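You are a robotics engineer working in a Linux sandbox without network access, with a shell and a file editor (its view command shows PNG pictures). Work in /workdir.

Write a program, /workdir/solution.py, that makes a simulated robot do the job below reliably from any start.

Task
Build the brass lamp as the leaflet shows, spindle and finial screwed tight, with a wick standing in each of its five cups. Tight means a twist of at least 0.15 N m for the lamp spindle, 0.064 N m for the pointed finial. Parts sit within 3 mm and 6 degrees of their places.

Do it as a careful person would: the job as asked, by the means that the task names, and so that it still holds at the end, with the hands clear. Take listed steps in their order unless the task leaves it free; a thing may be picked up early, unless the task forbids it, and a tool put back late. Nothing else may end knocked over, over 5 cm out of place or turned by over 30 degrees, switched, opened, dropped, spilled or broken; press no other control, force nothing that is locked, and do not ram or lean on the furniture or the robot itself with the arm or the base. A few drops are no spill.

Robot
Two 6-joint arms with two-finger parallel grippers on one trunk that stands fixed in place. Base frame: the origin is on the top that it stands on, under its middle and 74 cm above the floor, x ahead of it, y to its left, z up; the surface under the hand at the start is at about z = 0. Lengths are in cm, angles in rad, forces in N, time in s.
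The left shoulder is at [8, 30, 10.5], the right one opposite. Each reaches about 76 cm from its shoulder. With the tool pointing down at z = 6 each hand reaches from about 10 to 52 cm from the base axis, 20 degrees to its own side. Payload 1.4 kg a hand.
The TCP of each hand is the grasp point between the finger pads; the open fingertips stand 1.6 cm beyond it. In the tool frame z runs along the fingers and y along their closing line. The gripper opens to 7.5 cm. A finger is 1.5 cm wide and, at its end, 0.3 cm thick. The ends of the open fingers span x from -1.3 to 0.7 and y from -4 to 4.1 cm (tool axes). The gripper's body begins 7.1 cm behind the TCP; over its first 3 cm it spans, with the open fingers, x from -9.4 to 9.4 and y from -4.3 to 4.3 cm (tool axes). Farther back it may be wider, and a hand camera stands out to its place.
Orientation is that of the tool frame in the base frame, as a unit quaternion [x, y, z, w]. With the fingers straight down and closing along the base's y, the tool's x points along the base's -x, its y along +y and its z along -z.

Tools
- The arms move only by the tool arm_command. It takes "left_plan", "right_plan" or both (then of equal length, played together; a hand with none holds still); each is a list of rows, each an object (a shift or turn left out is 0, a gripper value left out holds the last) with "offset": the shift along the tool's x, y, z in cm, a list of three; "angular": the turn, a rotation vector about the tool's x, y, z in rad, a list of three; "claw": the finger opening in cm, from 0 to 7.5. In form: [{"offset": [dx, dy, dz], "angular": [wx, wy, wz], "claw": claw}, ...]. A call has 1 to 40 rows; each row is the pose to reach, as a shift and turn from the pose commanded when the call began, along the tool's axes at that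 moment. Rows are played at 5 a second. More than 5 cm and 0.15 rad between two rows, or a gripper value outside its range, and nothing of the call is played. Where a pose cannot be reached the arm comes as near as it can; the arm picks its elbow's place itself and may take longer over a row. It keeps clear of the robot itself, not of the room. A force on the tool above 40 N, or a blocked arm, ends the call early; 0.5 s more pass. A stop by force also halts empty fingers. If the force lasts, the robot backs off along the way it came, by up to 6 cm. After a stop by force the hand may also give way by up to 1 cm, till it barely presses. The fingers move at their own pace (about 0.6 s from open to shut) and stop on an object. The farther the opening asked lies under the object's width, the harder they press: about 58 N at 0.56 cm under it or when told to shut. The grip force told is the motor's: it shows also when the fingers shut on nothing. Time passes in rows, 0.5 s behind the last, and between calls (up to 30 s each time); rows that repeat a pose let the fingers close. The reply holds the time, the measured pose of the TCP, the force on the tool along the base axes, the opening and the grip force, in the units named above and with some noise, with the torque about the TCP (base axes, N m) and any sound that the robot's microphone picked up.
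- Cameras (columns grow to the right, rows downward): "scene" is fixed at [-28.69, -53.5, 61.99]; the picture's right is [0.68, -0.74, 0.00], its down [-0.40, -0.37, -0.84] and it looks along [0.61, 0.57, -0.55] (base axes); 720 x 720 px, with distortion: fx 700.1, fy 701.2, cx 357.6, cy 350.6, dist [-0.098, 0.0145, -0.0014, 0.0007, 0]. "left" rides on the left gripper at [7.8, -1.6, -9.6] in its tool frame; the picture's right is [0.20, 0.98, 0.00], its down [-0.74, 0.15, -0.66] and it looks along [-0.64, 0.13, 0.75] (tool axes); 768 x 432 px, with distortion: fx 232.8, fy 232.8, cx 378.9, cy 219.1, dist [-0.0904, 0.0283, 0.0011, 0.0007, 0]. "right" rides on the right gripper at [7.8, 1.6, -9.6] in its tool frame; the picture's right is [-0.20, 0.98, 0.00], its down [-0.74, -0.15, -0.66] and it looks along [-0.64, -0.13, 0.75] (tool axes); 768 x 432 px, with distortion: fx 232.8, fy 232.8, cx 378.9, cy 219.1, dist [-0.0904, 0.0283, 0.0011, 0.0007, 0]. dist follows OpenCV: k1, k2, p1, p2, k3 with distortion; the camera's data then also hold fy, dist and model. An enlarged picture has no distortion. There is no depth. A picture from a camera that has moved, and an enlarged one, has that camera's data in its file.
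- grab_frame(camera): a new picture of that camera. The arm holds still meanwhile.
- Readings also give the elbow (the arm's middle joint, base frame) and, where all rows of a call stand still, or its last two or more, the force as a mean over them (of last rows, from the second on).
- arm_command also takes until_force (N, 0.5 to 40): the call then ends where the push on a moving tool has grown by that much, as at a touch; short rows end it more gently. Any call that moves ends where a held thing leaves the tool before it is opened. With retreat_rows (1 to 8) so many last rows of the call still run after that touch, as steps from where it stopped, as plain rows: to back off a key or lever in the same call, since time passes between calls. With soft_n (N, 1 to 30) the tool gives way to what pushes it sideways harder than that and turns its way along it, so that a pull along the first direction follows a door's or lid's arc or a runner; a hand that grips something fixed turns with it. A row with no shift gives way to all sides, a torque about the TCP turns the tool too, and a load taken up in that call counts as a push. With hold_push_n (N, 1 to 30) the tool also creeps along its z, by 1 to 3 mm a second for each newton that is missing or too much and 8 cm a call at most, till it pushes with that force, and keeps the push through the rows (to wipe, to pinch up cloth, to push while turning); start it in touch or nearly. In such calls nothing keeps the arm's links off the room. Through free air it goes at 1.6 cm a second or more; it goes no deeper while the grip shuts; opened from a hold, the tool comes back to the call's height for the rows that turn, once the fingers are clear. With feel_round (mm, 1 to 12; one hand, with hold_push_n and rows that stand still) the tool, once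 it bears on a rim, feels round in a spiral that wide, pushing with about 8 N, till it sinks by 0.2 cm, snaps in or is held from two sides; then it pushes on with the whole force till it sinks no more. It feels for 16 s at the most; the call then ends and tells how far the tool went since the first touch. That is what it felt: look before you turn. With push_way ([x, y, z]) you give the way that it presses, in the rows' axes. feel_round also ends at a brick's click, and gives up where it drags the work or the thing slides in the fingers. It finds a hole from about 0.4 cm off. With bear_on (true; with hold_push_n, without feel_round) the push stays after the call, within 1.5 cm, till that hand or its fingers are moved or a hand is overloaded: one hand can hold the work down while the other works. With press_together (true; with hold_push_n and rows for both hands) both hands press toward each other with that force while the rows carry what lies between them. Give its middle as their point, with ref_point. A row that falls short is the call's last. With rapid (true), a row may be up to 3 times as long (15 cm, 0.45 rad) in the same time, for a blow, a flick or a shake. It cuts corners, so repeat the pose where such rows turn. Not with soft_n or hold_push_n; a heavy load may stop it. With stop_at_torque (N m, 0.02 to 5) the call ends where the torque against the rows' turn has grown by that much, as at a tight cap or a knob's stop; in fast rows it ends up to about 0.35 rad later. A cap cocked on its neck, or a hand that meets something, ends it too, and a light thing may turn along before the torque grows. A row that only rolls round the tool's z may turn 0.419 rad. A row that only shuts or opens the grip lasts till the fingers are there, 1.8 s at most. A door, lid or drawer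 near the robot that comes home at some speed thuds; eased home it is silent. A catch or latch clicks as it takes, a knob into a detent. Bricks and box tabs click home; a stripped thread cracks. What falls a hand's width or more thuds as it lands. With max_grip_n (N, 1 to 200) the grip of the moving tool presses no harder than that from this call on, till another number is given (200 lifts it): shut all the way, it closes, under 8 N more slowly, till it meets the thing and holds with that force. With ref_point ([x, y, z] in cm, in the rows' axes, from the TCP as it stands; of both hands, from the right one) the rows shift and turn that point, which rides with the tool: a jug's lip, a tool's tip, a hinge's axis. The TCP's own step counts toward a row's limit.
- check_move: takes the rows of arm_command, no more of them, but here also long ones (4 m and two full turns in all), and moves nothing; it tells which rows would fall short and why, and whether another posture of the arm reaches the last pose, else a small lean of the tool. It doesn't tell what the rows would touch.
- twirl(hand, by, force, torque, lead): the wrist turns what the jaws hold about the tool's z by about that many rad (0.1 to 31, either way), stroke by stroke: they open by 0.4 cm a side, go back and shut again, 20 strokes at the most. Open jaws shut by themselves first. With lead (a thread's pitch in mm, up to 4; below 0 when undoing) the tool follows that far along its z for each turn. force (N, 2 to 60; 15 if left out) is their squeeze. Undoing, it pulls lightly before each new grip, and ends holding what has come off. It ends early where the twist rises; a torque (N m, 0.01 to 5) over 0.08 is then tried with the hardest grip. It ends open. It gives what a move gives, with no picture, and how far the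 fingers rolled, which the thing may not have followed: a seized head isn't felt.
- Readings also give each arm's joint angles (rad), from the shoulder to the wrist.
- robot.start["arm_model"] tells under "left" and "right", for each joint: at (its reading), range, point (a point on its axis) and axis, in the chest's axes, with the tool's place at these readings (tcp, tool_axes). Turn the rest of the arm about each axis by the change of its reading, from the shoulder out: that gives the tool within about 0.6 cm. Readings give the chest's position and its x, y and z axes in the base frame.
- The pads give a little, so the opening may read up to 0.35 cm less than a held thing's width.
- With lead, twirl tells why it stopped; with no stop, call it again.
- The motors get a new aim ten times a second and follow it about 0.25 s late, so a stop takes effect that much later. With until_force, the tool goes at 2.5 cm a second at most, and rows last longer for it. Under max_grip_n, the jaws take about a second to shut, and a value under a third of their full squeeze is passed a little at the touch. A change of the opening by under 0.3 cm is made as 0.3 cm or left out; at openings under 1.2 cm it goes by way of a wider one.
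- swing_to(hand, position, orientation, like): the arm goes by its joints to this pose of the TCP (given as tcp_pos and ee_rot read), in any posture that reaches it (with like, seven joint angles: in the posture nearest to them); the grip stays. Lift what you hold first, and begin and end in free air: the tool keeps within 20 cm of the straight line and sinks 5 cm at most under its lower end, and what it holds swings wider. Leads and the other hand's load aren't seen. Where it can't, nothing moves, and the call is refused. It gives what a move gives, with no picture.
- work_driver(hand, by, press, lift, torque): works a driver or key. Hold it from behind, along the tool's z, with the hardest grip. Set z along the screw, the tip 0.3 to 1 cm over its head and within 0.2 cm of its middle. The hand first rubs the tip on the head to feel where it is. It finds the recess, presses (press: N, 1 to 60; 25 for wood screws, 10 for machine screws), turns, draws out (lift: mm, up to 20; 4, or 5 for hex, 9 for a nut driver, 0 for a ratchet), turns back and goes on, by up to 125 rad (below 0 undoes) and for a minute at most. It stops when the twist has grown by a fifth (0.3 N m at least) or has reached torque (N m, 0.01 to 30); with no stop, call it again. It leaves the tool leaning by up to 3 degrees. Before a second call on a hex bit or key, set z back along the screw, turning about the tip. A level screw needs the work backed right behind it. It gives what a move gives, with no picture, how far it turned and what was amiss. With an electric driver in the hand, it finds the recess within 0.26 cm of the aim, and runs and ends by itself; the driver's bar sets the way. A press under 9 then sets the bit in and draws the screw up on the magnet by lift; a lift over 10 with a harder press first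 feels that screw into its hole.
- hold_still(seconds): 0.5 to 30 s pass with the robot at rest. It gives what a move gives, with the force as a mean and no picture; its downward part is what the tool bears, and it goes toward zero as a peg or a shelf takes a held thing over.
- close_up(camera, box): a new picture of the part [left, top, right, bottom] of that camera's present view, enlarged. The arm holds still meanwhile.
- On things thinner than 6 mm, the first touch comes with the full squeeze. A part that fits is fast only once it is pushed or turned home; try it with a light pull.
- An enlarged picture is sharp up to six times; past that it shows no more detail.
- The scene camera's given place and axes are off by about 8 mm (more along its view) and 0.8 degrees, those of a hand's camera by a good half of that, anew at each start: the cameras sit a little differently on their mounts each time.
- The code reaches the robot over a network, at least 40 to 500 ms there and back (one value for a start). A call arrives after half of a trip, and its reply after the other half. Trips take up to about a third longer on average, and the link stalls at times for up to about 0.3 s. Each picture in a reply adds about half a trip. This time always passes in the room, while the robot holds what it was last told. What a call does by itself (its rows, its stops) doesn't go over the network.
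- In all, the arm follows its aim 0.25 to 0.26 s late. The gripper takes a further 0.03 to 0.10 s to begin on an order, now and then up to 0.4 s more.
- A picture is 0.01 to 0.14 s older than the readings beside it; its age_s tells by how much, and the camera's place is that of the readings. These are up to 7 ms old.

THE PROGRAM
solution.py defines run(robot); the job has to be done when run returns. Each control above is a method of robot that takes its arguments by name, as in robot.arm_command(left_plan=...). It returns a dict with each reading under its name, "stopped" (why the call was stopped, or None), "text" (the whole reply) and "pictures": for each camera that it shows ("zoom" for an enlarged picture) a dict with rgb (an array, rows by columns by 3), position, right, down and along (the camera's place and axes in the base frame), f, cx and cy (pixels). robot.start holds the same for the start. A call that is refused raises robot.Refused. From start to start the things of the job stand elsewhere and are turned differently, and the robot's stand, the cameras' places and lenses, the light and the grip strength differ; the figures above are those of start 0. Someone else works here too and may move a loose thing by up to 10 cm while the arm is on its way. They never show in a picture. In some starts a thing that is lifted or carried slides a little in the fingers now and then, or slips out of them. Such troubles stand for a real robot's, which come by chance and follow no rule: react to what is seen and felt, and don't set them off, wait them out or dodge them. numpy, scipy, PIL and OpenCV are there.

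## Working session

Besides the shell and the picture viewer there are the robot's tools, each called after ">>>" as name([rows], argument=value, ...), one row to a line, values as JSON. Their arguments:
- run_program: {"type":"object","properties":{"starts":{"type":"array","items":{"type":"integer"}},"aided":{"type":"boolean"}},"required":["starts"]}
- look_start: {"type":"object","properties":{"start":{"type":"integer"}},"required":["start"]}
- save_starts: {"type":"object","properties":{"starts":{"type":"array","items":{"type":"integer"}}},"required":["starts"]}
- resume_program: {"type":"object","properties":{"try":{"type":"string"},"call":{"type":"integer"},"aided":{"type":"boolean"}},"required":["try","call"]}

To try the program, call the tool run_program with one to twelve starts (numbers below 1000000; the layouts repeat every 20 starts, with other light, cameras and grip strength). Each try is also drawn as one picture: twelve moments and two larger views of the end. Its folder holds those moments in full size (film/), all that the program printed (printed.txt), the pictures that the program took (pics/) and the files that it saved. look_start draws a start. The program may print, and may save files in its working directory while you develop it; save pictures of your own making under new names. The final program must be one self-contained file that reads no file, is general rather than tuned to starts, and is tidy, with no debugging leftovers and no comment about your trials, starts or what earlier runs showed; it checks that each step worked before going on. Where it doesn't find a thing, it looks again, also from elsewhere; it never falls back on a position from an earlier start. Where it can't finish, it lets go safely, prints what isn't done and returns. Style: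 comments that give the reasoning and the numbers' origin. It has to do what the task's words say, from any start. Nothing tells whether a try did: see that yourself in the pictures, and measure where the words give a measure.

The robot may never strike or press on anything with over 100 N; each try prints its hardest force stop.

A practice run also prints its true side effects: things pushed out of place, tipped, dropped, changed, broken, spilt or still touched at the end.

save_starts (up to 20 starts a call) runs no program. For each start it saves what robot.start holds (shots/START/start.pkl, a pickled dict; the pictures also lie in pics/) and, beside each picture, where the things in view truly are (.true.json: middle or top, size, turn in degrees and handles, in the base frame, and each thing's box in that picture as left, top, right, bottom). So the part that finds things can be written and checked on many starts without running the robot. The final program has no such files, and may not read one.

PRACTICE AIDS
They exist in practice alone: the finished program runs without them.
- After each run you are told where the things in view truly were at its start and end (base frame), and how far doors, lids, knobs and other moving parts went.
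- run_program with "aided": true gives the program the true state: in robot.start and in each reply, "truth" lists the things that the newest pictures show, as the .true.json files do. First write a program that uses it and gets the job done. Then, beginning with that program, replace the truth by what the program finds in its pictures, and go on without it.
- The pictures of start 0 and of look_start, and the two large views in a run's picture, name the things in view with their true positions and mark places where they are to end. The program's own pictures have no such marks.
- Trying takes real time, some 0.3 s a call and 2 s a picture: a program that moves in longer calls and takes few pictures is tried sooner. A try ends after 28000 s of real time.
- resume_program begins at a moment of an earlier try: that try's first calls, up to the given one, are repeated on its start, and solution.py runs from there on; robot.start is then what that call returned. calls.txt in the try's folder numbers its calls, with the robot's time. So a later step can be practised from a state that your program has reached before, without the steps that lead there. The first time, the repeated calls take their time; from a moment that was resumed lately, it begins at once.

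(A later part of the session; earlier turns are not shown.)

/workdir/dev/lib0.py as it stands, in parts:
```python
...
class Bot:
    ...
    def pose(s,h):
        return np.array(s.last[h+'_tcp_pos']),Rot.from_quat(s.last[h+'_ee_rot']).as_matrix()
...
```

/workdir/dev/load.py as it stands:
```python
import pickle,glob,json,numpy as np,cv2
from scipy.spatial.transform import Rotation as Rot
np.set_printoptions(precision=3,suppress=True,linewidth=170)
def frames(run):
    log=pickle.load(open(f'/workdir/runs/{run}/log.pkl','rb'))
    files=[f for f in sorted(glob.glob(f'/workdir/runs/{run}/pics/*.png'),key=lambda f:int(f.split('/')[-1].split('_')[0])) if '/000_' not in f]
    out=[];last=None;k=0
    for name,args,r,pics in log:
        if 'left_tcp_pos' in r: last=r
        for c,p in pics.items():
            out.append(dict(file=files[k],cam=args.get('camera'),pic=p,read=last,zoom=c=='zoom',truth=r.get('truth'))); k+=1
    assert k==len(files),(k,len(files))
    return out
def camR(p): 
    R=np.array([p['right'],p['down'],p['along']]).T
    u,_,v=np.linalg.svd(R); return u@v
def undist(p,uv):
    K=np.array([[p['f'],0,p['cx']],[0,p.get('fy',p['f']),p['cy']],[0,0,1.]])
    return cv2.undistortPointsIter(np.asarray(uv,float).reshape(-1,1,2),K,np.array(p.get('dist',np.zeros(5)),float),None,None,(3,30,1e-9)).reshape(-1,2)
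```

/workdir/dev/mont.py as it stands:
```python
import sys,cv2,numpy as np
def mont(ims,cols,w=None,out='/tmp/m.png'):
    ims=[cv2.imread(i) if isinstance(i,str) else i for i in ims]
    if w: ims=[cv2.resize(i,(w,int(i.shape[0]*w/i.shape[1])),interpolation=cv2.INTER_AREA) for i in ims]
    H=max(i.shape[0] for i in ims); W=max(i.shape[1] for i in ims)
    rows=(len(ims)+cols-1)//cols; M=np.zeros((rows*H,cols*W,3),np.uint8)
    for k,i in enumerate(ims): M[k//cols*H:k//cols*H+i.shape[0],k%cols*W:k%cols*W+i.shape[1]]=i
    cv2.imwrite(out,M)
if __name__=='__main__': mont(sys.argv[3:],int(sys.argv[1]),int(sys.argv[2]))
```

View /tmp/m.png

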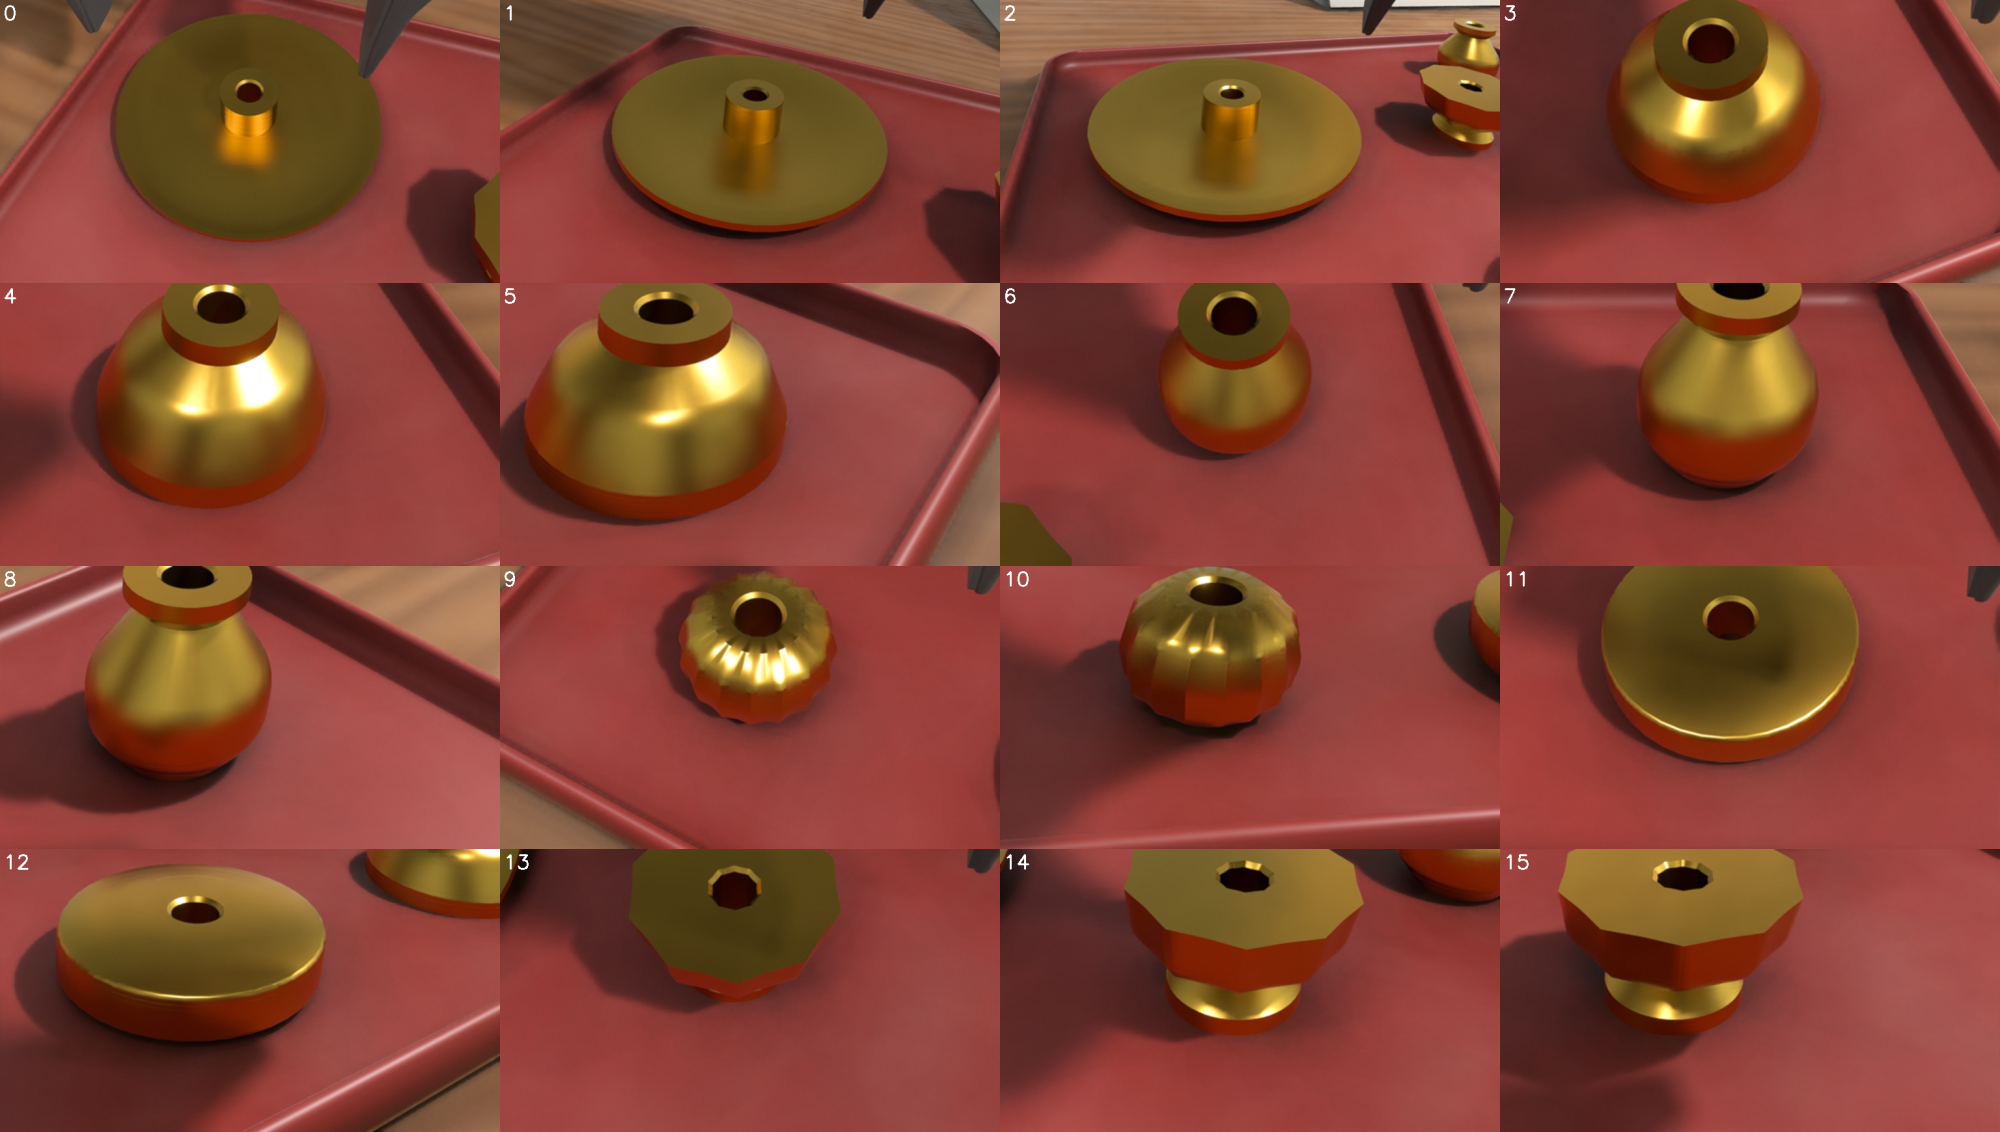

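View /tmp/m2.png

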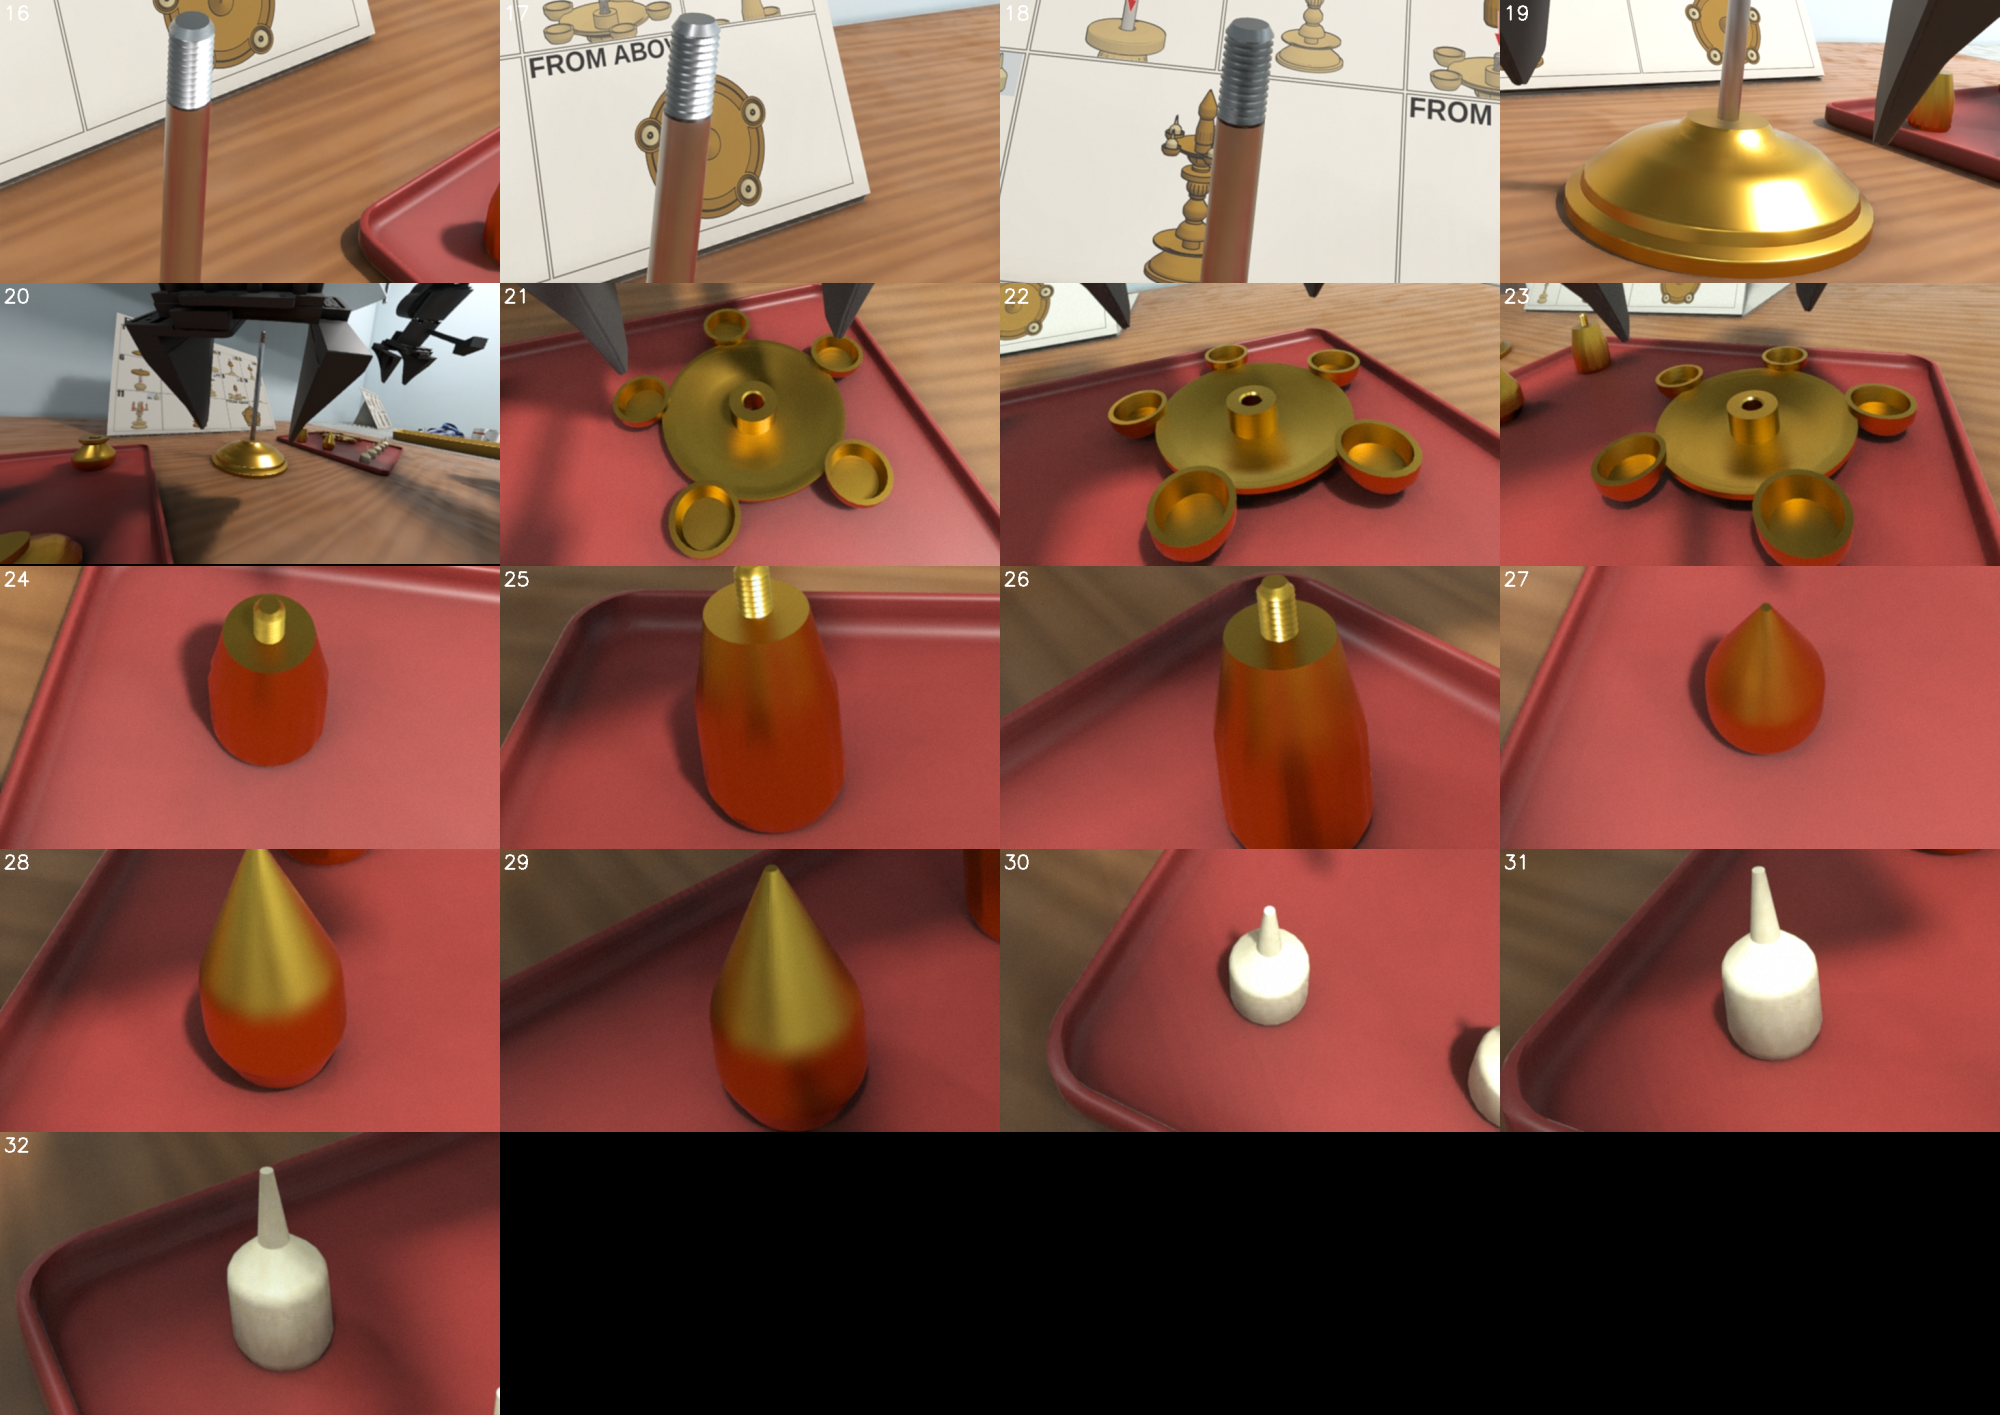

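```bash
mkdir -p /workdir/src; cd /workdir/src; cat > 10_vision.py <<'E'
# --------------------------------------------------------------------------- small geometry
UP = np.array([0.0, 0.0, 1.0])


def rot(vector):
    return cv2.Rodrigues(np.asarray(vector, float))[0]


def rotvec(matrix):
    return Rotation.from_matrix(matrix).as_rotvec()


def norm(v):
    return float(np.linalg.norm(v))


def frame(p=(0, 0, 0), R=None):
    T = np.eye(4)
    T[:3, 3] = p
    if R is not None:
        T[:3, :3] = R
    return T


def inverse(T):
    return frame(-T[:3, :3].T @ T[:3, 3], T[:3, :3].T)


def apply(T, points):
    return np.asarray(points, float) @ T[:3, :3].T + T[:3, 3]


def nudge(x):
    """The frame of a small shift x[:3] and turn x[3:]."""
    return frame(x[:3], rot(x[3:6]))


def shifted(T, shift):
    return frame(T[:3, 3] + shift, T[:3, :3])


def turned(T, vector, about):
    """T turned by a rotation vector of the base frame about a point."""
    R = rot(vector)
    return frame(about + R @ (T[:3, 3] - about), R @ T[:3, :3])


def lean(T):
    """Degrees between a frame's z and the vertical."""
    return float(np.degrees(np.arccos(np.clip(T[2, 2], -1, 1))))


# --------------------------------------------------------------------------- shapes and pictures
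class Shape:
    """A union of convex solids, with the weights of log(R, G, B) that make it stand out from its
    surroundings (None for a mirror-like thing, whose edges may have either sign)."""

    def __init__(self, solids, tint):
        self.solids = [np.asarray(s, float) for s in solids]
        self.tint = None if tint is None else np.array(tint, np.float32)
        self.points = np.vstack(self.solids)
        self.radius = float(np.hypot(self.points[:, 0], self.points[:, 1]).max())
        self.height = float(self.points[:, 2].max())


def lathe(profile, sides=48, at=(0.0, 0.0)):
    """The convex solids of a turned part from its (radius, height) profile, bottom to top."""
    a = np.arange(sides) * 2 * np.pi / sides
    rings = [np.c_[at[0] + r * np.cos(a), at[1] + r * np.sin(a), np.full(sides, z)] for r, z in profile]
    solids, first = [], 0
    for i in range(1, len(profile)):
        if i + 1 < len(profile):
            u, v = np.subtract(profile[i], profile[i - 1]), np.subtract(profile[i + 1], profile[i])
            if u[0] * v[1] - u[1] * v[0] >= 0:  # still convex here
                continue
        if profile[i][1] > profile[first][1]:
            solids.append(np.vstack(rings[first:i + 1]))
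        first = i
    return solids


class View:
    """A picture with its lens and the pose of its camera."""

    def __init__(self, picture, pose):
        self.rgb = np.ascontiguousarray(picture["rgb"][:, :, :3]).astype(np.float32)
        self.smooth = cv2.GaussianBlur(self.rgb, (0, 0), 0.7)
        self.size = np.array(self.rgb.shape[1::-1])
        self.f = np.array([picture["f"], picture.get("fy", picture["f"])], float)
        self.c = np.array([picture["cx"], picture["cy"]], float) - PIXEL_MIDDLE
        self.dist = np.array(picture.get("dist", np.zeros(5)), float)
        self.pose = pose
        self.blinds = []  # solids, in the camera's frame, that hide what lies behind them

    def pixels(self, xy):
        k1, k2, p1, p2, k3 = self.dist
        x, y = xy[..., 0], xy[..., 1]
        r2 = x * x + y * y
        k = 1 + r2 * (k1 + r2 * (k2 + r2 * k3))
        return np.stack([x * k + 2 * p1 * x * y + p2 * (r2 + 2 * x * x),
                         y * k + p1 * (r2 + 2 * y * y) + 2 * p2 * x * y], -1) * self.f + self.c

    def rays(self, uv):
        K = np.array([[self.f[0], 0, self.c[0]], [0, self.f[1], self.c[1]], [0, 0, 1]])
        xy = cv2.undistortPointsIter(np.asarray(uv, float).reshape(-1, 1, 2), K, self.dist, None, None, (3, 30, 1e-9))
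        return np.c_[xy[:, 0], np.ones(len(xy))] @ self.pose[:3, :3].T

    def project(self, points):
        return self.pixels(flatten(apply(inverse(self.pose), points)))

    def holds(self, uv, margin=2):
        return ((uv > margin) & (uv < self.size - 1 - margin)).all(-1)


def flatten(points):
    return points[..., :2] / np.maximum(points[..., 2:], 0.5)


def hull(xy):
    """Indices of a convex hull's corners, and its sides' outward normals and offsets."""
    index = cv2.convexHull((xy * 1000).astype(np.float32), returnPoints=False)[:, 0]
    side = np.roll(xy[index], -1, 0) - xy[index]
    normal = np.c_[side[:, 1], -side[:, 0]] / np.maximum(np.linalg.norm(side, axis=1), 1e-12)[:, None]
    return index, normal, (normal * xy[index]).sum(1)


def outline(shape, in_camera, view, count=160, blinds=()):
    """Evenly spread points of a shape's outline (its own frame) that the view shows, with their
    outward normals in the picture."""
    flats = [flatten(apply(in_camera, s)) for s in shape.solids]
    hulls = [hull(xy) for xy in flats]
    whole = np.vstack(flats)
    step = max(np.clip(whole, -2, 2).ptp(0).sum() * 2 / count if False else np.ptp(np.clip(whole, -2, 2), axis=0).sum() * 2 / count, 1.5 / view.f[0])
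    points, normals = [], []
    for i, (index, normal, _) in enumerate(hulls):
        ends = shape.solids[i][np.r_[index, index[0]]]
        depth = np.maximum(apply(in_camera, ends)[:, 2], 0.5)
        run = np.r_[0, np.cumsum(np.linalg.norm(np.diff(flats[i][np.r_[index, index[0]]], axis=0), axis=1))]
        s = np.arange(step / 2, run[-1], step)
        k = np.searchsorted(run, s) - 1
        w = (s - run[k]) / (run[k + 1] - run[k])
        w = w * depth[k] / (w * depth[k] + (1 - w) * depth[k + 1])
        p, n = ends[k] + w[:, None] * (ends[k + 1] - ends[k]), normal[k]
        outside = flatten(apply(in_camera, p)) + n * 1.5 / view.f[0]
        keep = np.ones(len(p), bool)
        for j, (_, a, b) in enumerate(hulls):
            if j != i:
                keep &= (outside @ a.T - b).max(1) > 0
        points.append(p[keep])
        normals.append(n[keep])
    points, normals = np.vstack(points), np.vstack(normals)
    seen = apply(in_camera, points)
    xy = flatten(seen)
    keep = (seen[:, 2] > 1) & (np.abs(xy) < 2.2).all(1) & view.holds(view.pixels(xy), 3)
    for solid in list(view.blinds) + list(blinds):
        if solid[:, 2].min() > 0.5:
            _, a, b = hull(flatten(solid))
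            keep &= ((xy @ a.T - b).max(1) > 0.006) | (seen[:, 2] < solid[:, 2].min())
    return points[keep], normals[keep]


def edge_strength(view, tint, xy, normals, reach):
    """Across each outline point, one pixel apart out to reach: colours and strength of edge."""
    steps = np.arange(-reach - 3, reach + 4) / view.f[0]
    along = np.c_[-normals[:, 1], normals[:, 0]] / view.f[0]
    colours = 0
    for side in (-1, 0, 1):
        uv = view.pixels((xy + side * along)[:, None] + normals[:, None] * steps[:, None]).astype(np.float32)
        colours = colours + cv2.remap(view.smooth, uv[..., 0], uv[..., 1], cv2.INTER_LINEAR, borderMode=cv2.BORDER_REPLICATE) / 3
    logs = np.log(colours + 12)  # the 12 keeps the grain of dark places down
    drop = (logs[:, 1:-5] + logs[:, 2:-4] - logs[:, 4:-2] - logs[:, 5:-1]) / 2
    return colours, np.linalg.norm(drop, axis=2) * 0.7 if tint is None else drop @ tint


def find_edges(view, tint, xy, normals, reach):
    """How far out along each normal (pixels) the edge lies, and how clear it is (0 to 1)."""
    colours, strength = edge_strength(view, tint, xy, normals, reach)
    offsets = np.arange(-reach, reach + 1)
    rows = np.arange(len(xy))[:, None]
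    peak = np.argmax(np.sqrt(np.maximum(strength, 0)) * (1 - 0.5 * (offsets / reach) ** 2), 1)
    # The edge lies where the colour is half way from inside to outside; logs would bias it.
    near = colours[rows, peak[:, None] + np.arange(7)]
    change = near[:, 6] - near[:, 0]
    rise = np.maximum((np.diff(near, axis=1) * change[:, None]).sum(2), 0) ** 2 + 1e-9
    offset = offsets[peak] + (rise * (np.arange(6) - 2.5)).sum(1) / rise.sum(1)
    return offset, np.clip((strength[rows[:, 0], peak] - 0.04) / 0.12, 0, 1)
E
sed -i 's/step = max(np.clip(whole, -2, 2).ptp(0).sum() \* 2 \/ count if False else /step = max(/' 10_vision.py
cat > 00_head.py <<'E'
import numpy as np
import cv2
from scipy.spatial.transform import Rotation
PIXEL_MIDDLE = 0.0
E
cd ../dev; cat > env.py <<'E'
import glob,sys
for _f in sorted(glob.glob('/workdir/src/*.py')): exec(compile(open(_f).read(),_f,'exec'))
np.set_printoptions(precision=3,suppress=True,linewidth=170)
E
python3 -c "
from load import *
F=frames('006_start3')
for f in F[:3]+F[19:23]:
    p=f['pic']; h=f['cam']; Rr=Rot.from_quat(f['read'][h+'_ee_rot']).as_matrix()
    print(p['f'],p['cx'],p['cy'],Rr.T@(p['position']-f['read'][h+'_tcp_pos']),(Rr.T@camR(p)).T.ravel())
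import pickle
log=pickle.load(open('../runs/006_start3/log.pkl','rb'))
print([(l[1],l[2]['text']) for l in log if l[0]=='close_up'][:3])
F=frames('005_start3')
for h in ('left','right'):
  A=[]
  for f in F:
    if f['cam']==h:
        p=f['pic']; Rr=Rot.from_quat(f['read'][h+'_ee_rot']).as_matrix(); A.append(np.r_[Rr.T@(p['position']-f['read'][h+'_tcp_pos']),(Rr.T@camR(p)).T.ravel()])
  print(np.mean(A,0).round(4).tolist(),np.std(A,0))
"
```

```text
712.2 382.5 422.6 [ 7.735 -1.625 -9.763] [ 0.205  0.979  0.001 -0.738  0.155 -0.657 -0.643  0.134  0.754]
602.3 350.3 497.6 [ 7.687 -1.64  -9.674] [ 0.203  0.979 -0.002 -0.737  0.152 -0.658 -0.644  0.135  0.753]
593.7 349.5 471.0 [ 7.694 -1.575 -9.705] [ 0.204  0.979 -0.001 -0.738  0.153 -0.657 -0.643  0.135  0.754]
946.6 413.8 354.9 [ 7.269 -1.648 -9.23 ] [ 0.209  0.978  0.009 -0.714  0.159 -0.682 -0.669  0.136  0.731]
232.8 378.9 219.1 [ 7.127 -1.664 -9.126] [ 0.21   0.978  0.012 -0.707  0.16  -0.689 -0.675  0.136  0.725]
547.8 392.4 376.2 [ 7.764  1.629 -9.687] [-0.201  0.98   0.001 -0.739 -0.151 -0.657 -0.644 -0.132  0.754]
474.4 412.5 435.3 [ 7.738  1.62  -9.656] [-0.202  0.979 -0.002 -0.738 -0.154 -0.658 -0.644 -0.132  0.753]
[({'camera': 'left', 'box': [260, 88, 499, 223]}, '3.06 times; it has an f, cx and cy of its own'), ({'camera': 'left', 'box': [254, 40, 528, 195]}, '2.59 times; it has an f, cx and cy of its own'), ({'camera': 'left', 'box': [251, 47, 532, 205]}, '2.55 times; it has an f, cx and cy of its own')]
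[7.6955, -1.6023, -9.7003, 0.2044, 0.9789, -0.0008, -0.7382, 0.1537, -0.6568, -0.6429, 0.1348, 0.754] [0.023 0.044 0.024 0.001 0.    0.001 0.001 0.001 0.001 0.001 0.001 0.001]
[7.7658, 1.6066, -9.6687, -0.2013, 0.9795, -0.0006, -0.7388, -0.1523, -0.6565, -0.6432, -0.1317, 0.7543] [0.018 0.029 0.021 0.001 0.    0.001 0.001 0.001 0.001 0.001 0.001 0.001]
```

```bash
cd /workdir/src; cat > 20_arm.py <<'E'
# --------------------------------------------------------------------------- the arms
JOINTS = [0, 1, 3, 4, 5, 6]  # the third of the seven listed joints has no range
DOWN = np.diag([-1.0, 1.0, -1.0])  # the tool pointing down, fingers closing along the base's y


def tool_axes(heading, tilt):
    """The tool leaning out of the vertical by tilt toward heading, its closing line level."""
    return rot([0, 0, heading]) @ rot([0, -tilt, 0]) @ DOWN


def heading_of(T):
    return float(np.arctan2(-T[0, 1], T[1, 1]))


def tilt_of(T):
    return float(np.arctan2(-T[2, 0], -T[2, 2]))


def wrap(angle):
    return (angle + np.pi) % (2 * np.pi) - np.pi


def nearest_rotation(matrix):
    u, _, vt = np.linalg.svd(np.asarray(matrix, float))
    return u @ vt


def camera_frame(picture):
    return frame(picture["position"], nearest_rotation(np.c_[picture["right"], picture["down"], picture["along"]]))


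class Arm:
    """One arm's kinematics. 'Told' poses are those of the readings and commands. The true pose
    differs by a fixed offset of each joint, and the camera sits a little off its told mount; both
    are found from pictures at the start."""

    def __init__(self, side, start):
        model = start["arm_model"][side]
        chest = np.array(start["chest position"], float)
        self.side = side
        self.at = np.array(model["at"])[JOINTS]
        self.range = np.array(model["range"])[JOINTS]
        self.points = np.array(model["point"])[JOINTS] + chest
        axes = np.array(model["axis"])[JOINTS]
        self.axes = axes / np.linalg.norm(axes, axis=1)[:, None]
        self.home = frame(np.array(model["tcp"]) + chest, nearest_rotation(np.array(model["tool_axes"]).T))
        self.told_mount = inverse(self.home) @ camera_frame(start["pictures"][side])
        self.errors = np.zeros(12)  # six joint offsets, then the camera's shift and turn on its mount
        self.aim = self.home.copy()  # the pose last commanded
        self.base = self.points[0, :2]
        self.take(start)

    def take(self, reply):
        side = self.side
        self.told = frame(reply[side + "_tcp_pos"], Rotation.from_quat(reply[side + "_ee_rot"]).as_matrix())
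        self.q = np.array(reply[side + "_joint angles"])[JOINTS]
        self.gap = reply[side + "_finger_gap"]
        self.force = np.array(reply.get(side + "_mean force", reply[side + "_force"]))
        self.torque = np.array(reply[side + "_wrist_torque"])

    def chain(self, q):
        """The tool's pose, and each joint's axis and a point on it."""
        R, t, axes, points = np.eye(3), np.zeros(3), [], []
        for axis, point, angle in zip(self.axes, self.points, q - self.at):
            axes.append(R @ axis)
            points.append(R @ point + t)
            step = rot(axis * angle)
            t, R = t + R @ (point - step @ point), R @ step
        return frame(t, R) @ self.home, np.array(axes), np.array(points)

    def solve(self, T, q=None):
        """Joint angles of a pose, with no regard to their ranges; None where it is out of reach."""
        if q is None:
            out = T[:3, 3] - 15 * T[:3, 2]
            waist = np.arctan2(out[1] - self.base[1], max(out[0] - self.base[0], 3.0)) * self.axes[0, 2]
            q = np.array([waist, 0.0, 1.7, 0.9, np.pi / 2, 0.0])
        for _ in range(40):
            now, axes, points = self.chain(q)
            error = np.r_[T[:3, 3] - now[:3, 3], 20 * cv2.Rodrigues(T[:3, :3] @ now[:3, :3].T)[0].ravel()]
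            if norm(error) < 2e-3:
                return q
            J = np.c_[np.cross(axes, now[:3, 3] - points), 20 * axes].T
            step = np.linalg.solve(J.T @ J + 0.05 * np.eye(6), J.T @ error)
            q = q + step * min(1.0, 0.5 / np.abs(step).max())
        return None

    def spare(self, q):
        """The least distance of true joint angles to the ends of their ranges."""
        if q is None:
            return -1.0
        told = q - self.errors[:6]
        return float(np.minimum(told - self.range[:, 0], self.range[:, 1] - told).min())

    def to_true(self, told, q, errors=None):
        errors = self.errors if errors is None else errors
        return self.chain(q + errors[:6])[0] @ inverse(self.chain(q)[0]) @ told

    def mount(self, errors=None):
        errors = self.errors if errors is None else errors
        return self.told_mount @ nudge(errors[6:])

    @property
    def pose(self):
        return self.to_true(self.told, self.q)
E
cd ../dev; cat > t1.py <<'E'
exec(open('/workdir/dev/env.py').read())
import pickle,load,time
from mont import mont
st=pickle.load(open('/workdir/shots/3/start.pkl','rb'))
A={h:Arm(h,st) for h in ('left','right')}
for h,o,r,t in (('left',[0.937,0.888,0.048,-3.539,-0.482,-2.707],[-0.615,0.096,0.292],[0.044,-0.743,0.441]),('right',[0.044,1.162,-0.072,-1.831,2.121,-2.631],[0.021,0.691,0.009],[-0.014,-0.403,0.453])):
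    Rm=A[h].told_mount[:3,:3]; A[h].errors=np.r_[np.radians(o),Rm.T@t,Rm.T@np.radians(r)]
    print(A[h].told_mount)
def mkview(f,A=A):
    a=A[f['cam']]; told=camera_frame(f['pic'])@inverse(a.told_mount); q=a.solve(told,np.array(f['read'][a.side+'_joint angles'])[JOINTS])
    v=View(dict(f['pic'],rgb=cv2.imread(f['file'])[:,:,::-1]),a.to_true(told,q)@a.mount()); v.told=told; v.q=q; v.arm=a; return v
def draw(v,shape,T,col=(0,255,0),im=None):
    im=v.rgb[:,:,::-1].astype(np.uint8).copy() if im is None else im
    p,n=outline(shape,inverse(v.pose)@T,v,300)
    for u in v.project(apply(T,p)): cv2.circle(im,tuple((u*16).astype(int).tolist()),14,col,-1,cv2.LINE_AA,4)
    return im
B=(0,1,-1)
S={'drip dish':Shape(lathe([(2.5,0),(4.95,.45),(4.95,.65)])+lathe([(1,0),(1,1.6)]),B),
'bell piece':Shape(lathe([(2.2,0),(2.2,0.35),(1.85,1.2),(1.0,1.8),(1.1,1.85),(1.1,2.2)]),B),
'vase piece':Shape(lathe([(1.1,0),(1.1,0.3),(1.6,0.9),(1.65,1.4),(0.8,2.6),(1.1,2.85),(1.1,3.2)]),B),
'fluted ball':Shape(lathe([(0.9,0),(1.45,0.5),(1.6,1.0),(1.45,1.5),(0.9,2.0)]),B),
'wide ring':Shape(lathe([(1,0),(2.5,0.2),(2.5,1.0),(1,1.2)]),B),
'lotus piece':Shape(lathe([(1.2,0),(1.2,0.3),(0.8,0.6),(1.7,1.2),(2.1,1.9),(2.1,2.2)]),B),
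'lamp foot':Shape(lathe([(5.6,0),(5.6,.5),(5.1,.5),(5.1,.9),(3.8,2.1),(1.9,2.9),(1.5,3.4)])+lathe([(.4,3.4),(.4,18.3),(.3,18.4)]),None),
'five-cup oil dish':Shape(lathe([(2.5,0),(4.2,.45),(4.2,.65)])+sum([lathe([(.8,0),(1.25,.5),(1.25,.9)],24,(5.3*np.cos(a),5.3*np.sin(a))) for a in np.radians(np.arange(5)*72+4)],[]),B),
'lamp spindle':Shape(lathe([(1.25,0),(1.25,1.8),(.9,3.5),(.3,3.5),(.3,4.3)]),B),
'pointed finial':Shape(lathe([(.9,0),(1.25,.8),(1.25,1.5),(.1,4.0)]),B),
'ghee wick':Shape(lathe([(.8,0),(.8,1.3),(.6,1.6),(.25,1.8),(.1,3.0)]),(0,0,1))}
if __name__=='__main__':
    F=load.frames('006_start3'); T=F[0]['truth']
    names=['drip dish']*3+['bell piece']*3+['vase piece']*3+['fluted ball']*2+['wide ring']*2+['lotus piece']*3+['lamp foot']*5+['five-cup oil dish']*3+['lamp spindle']*3+['pointed finial']*3+['ghee wick']*3
    ims=[]
    for k in [0,2,5,7,10,12,14,16,19,21,23,25,27,29,30,32]:
        f=F[k]; n=names[k]; t=[t for t in f['truth'] if t['name']==n][0]; v=mkview(f)
        ims.append(draw(v,S[n],frame(np.r_[t['centre'][:2],t['foot_top_z'][0]]))[::-1,::-1])
    mont(ims,4,500)
E
python3 t1.py
```

```text
[[ 0.204 -0.738 -0.643  7.737]
 [ 0.979  0.154  0.134 -1.602]
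 [ 0.    -0.656  0.754 -9.755]
 [ 0.     0.     0.     1.   ]]
[[-0.202 -0.739 -0.643  7.784]
 [ 0.979 -0.152 -0.133  1.648]
 [ 0.    -0.657  0.754 -9.677]
 [ 0.     0.     0.     1.   ]]
```

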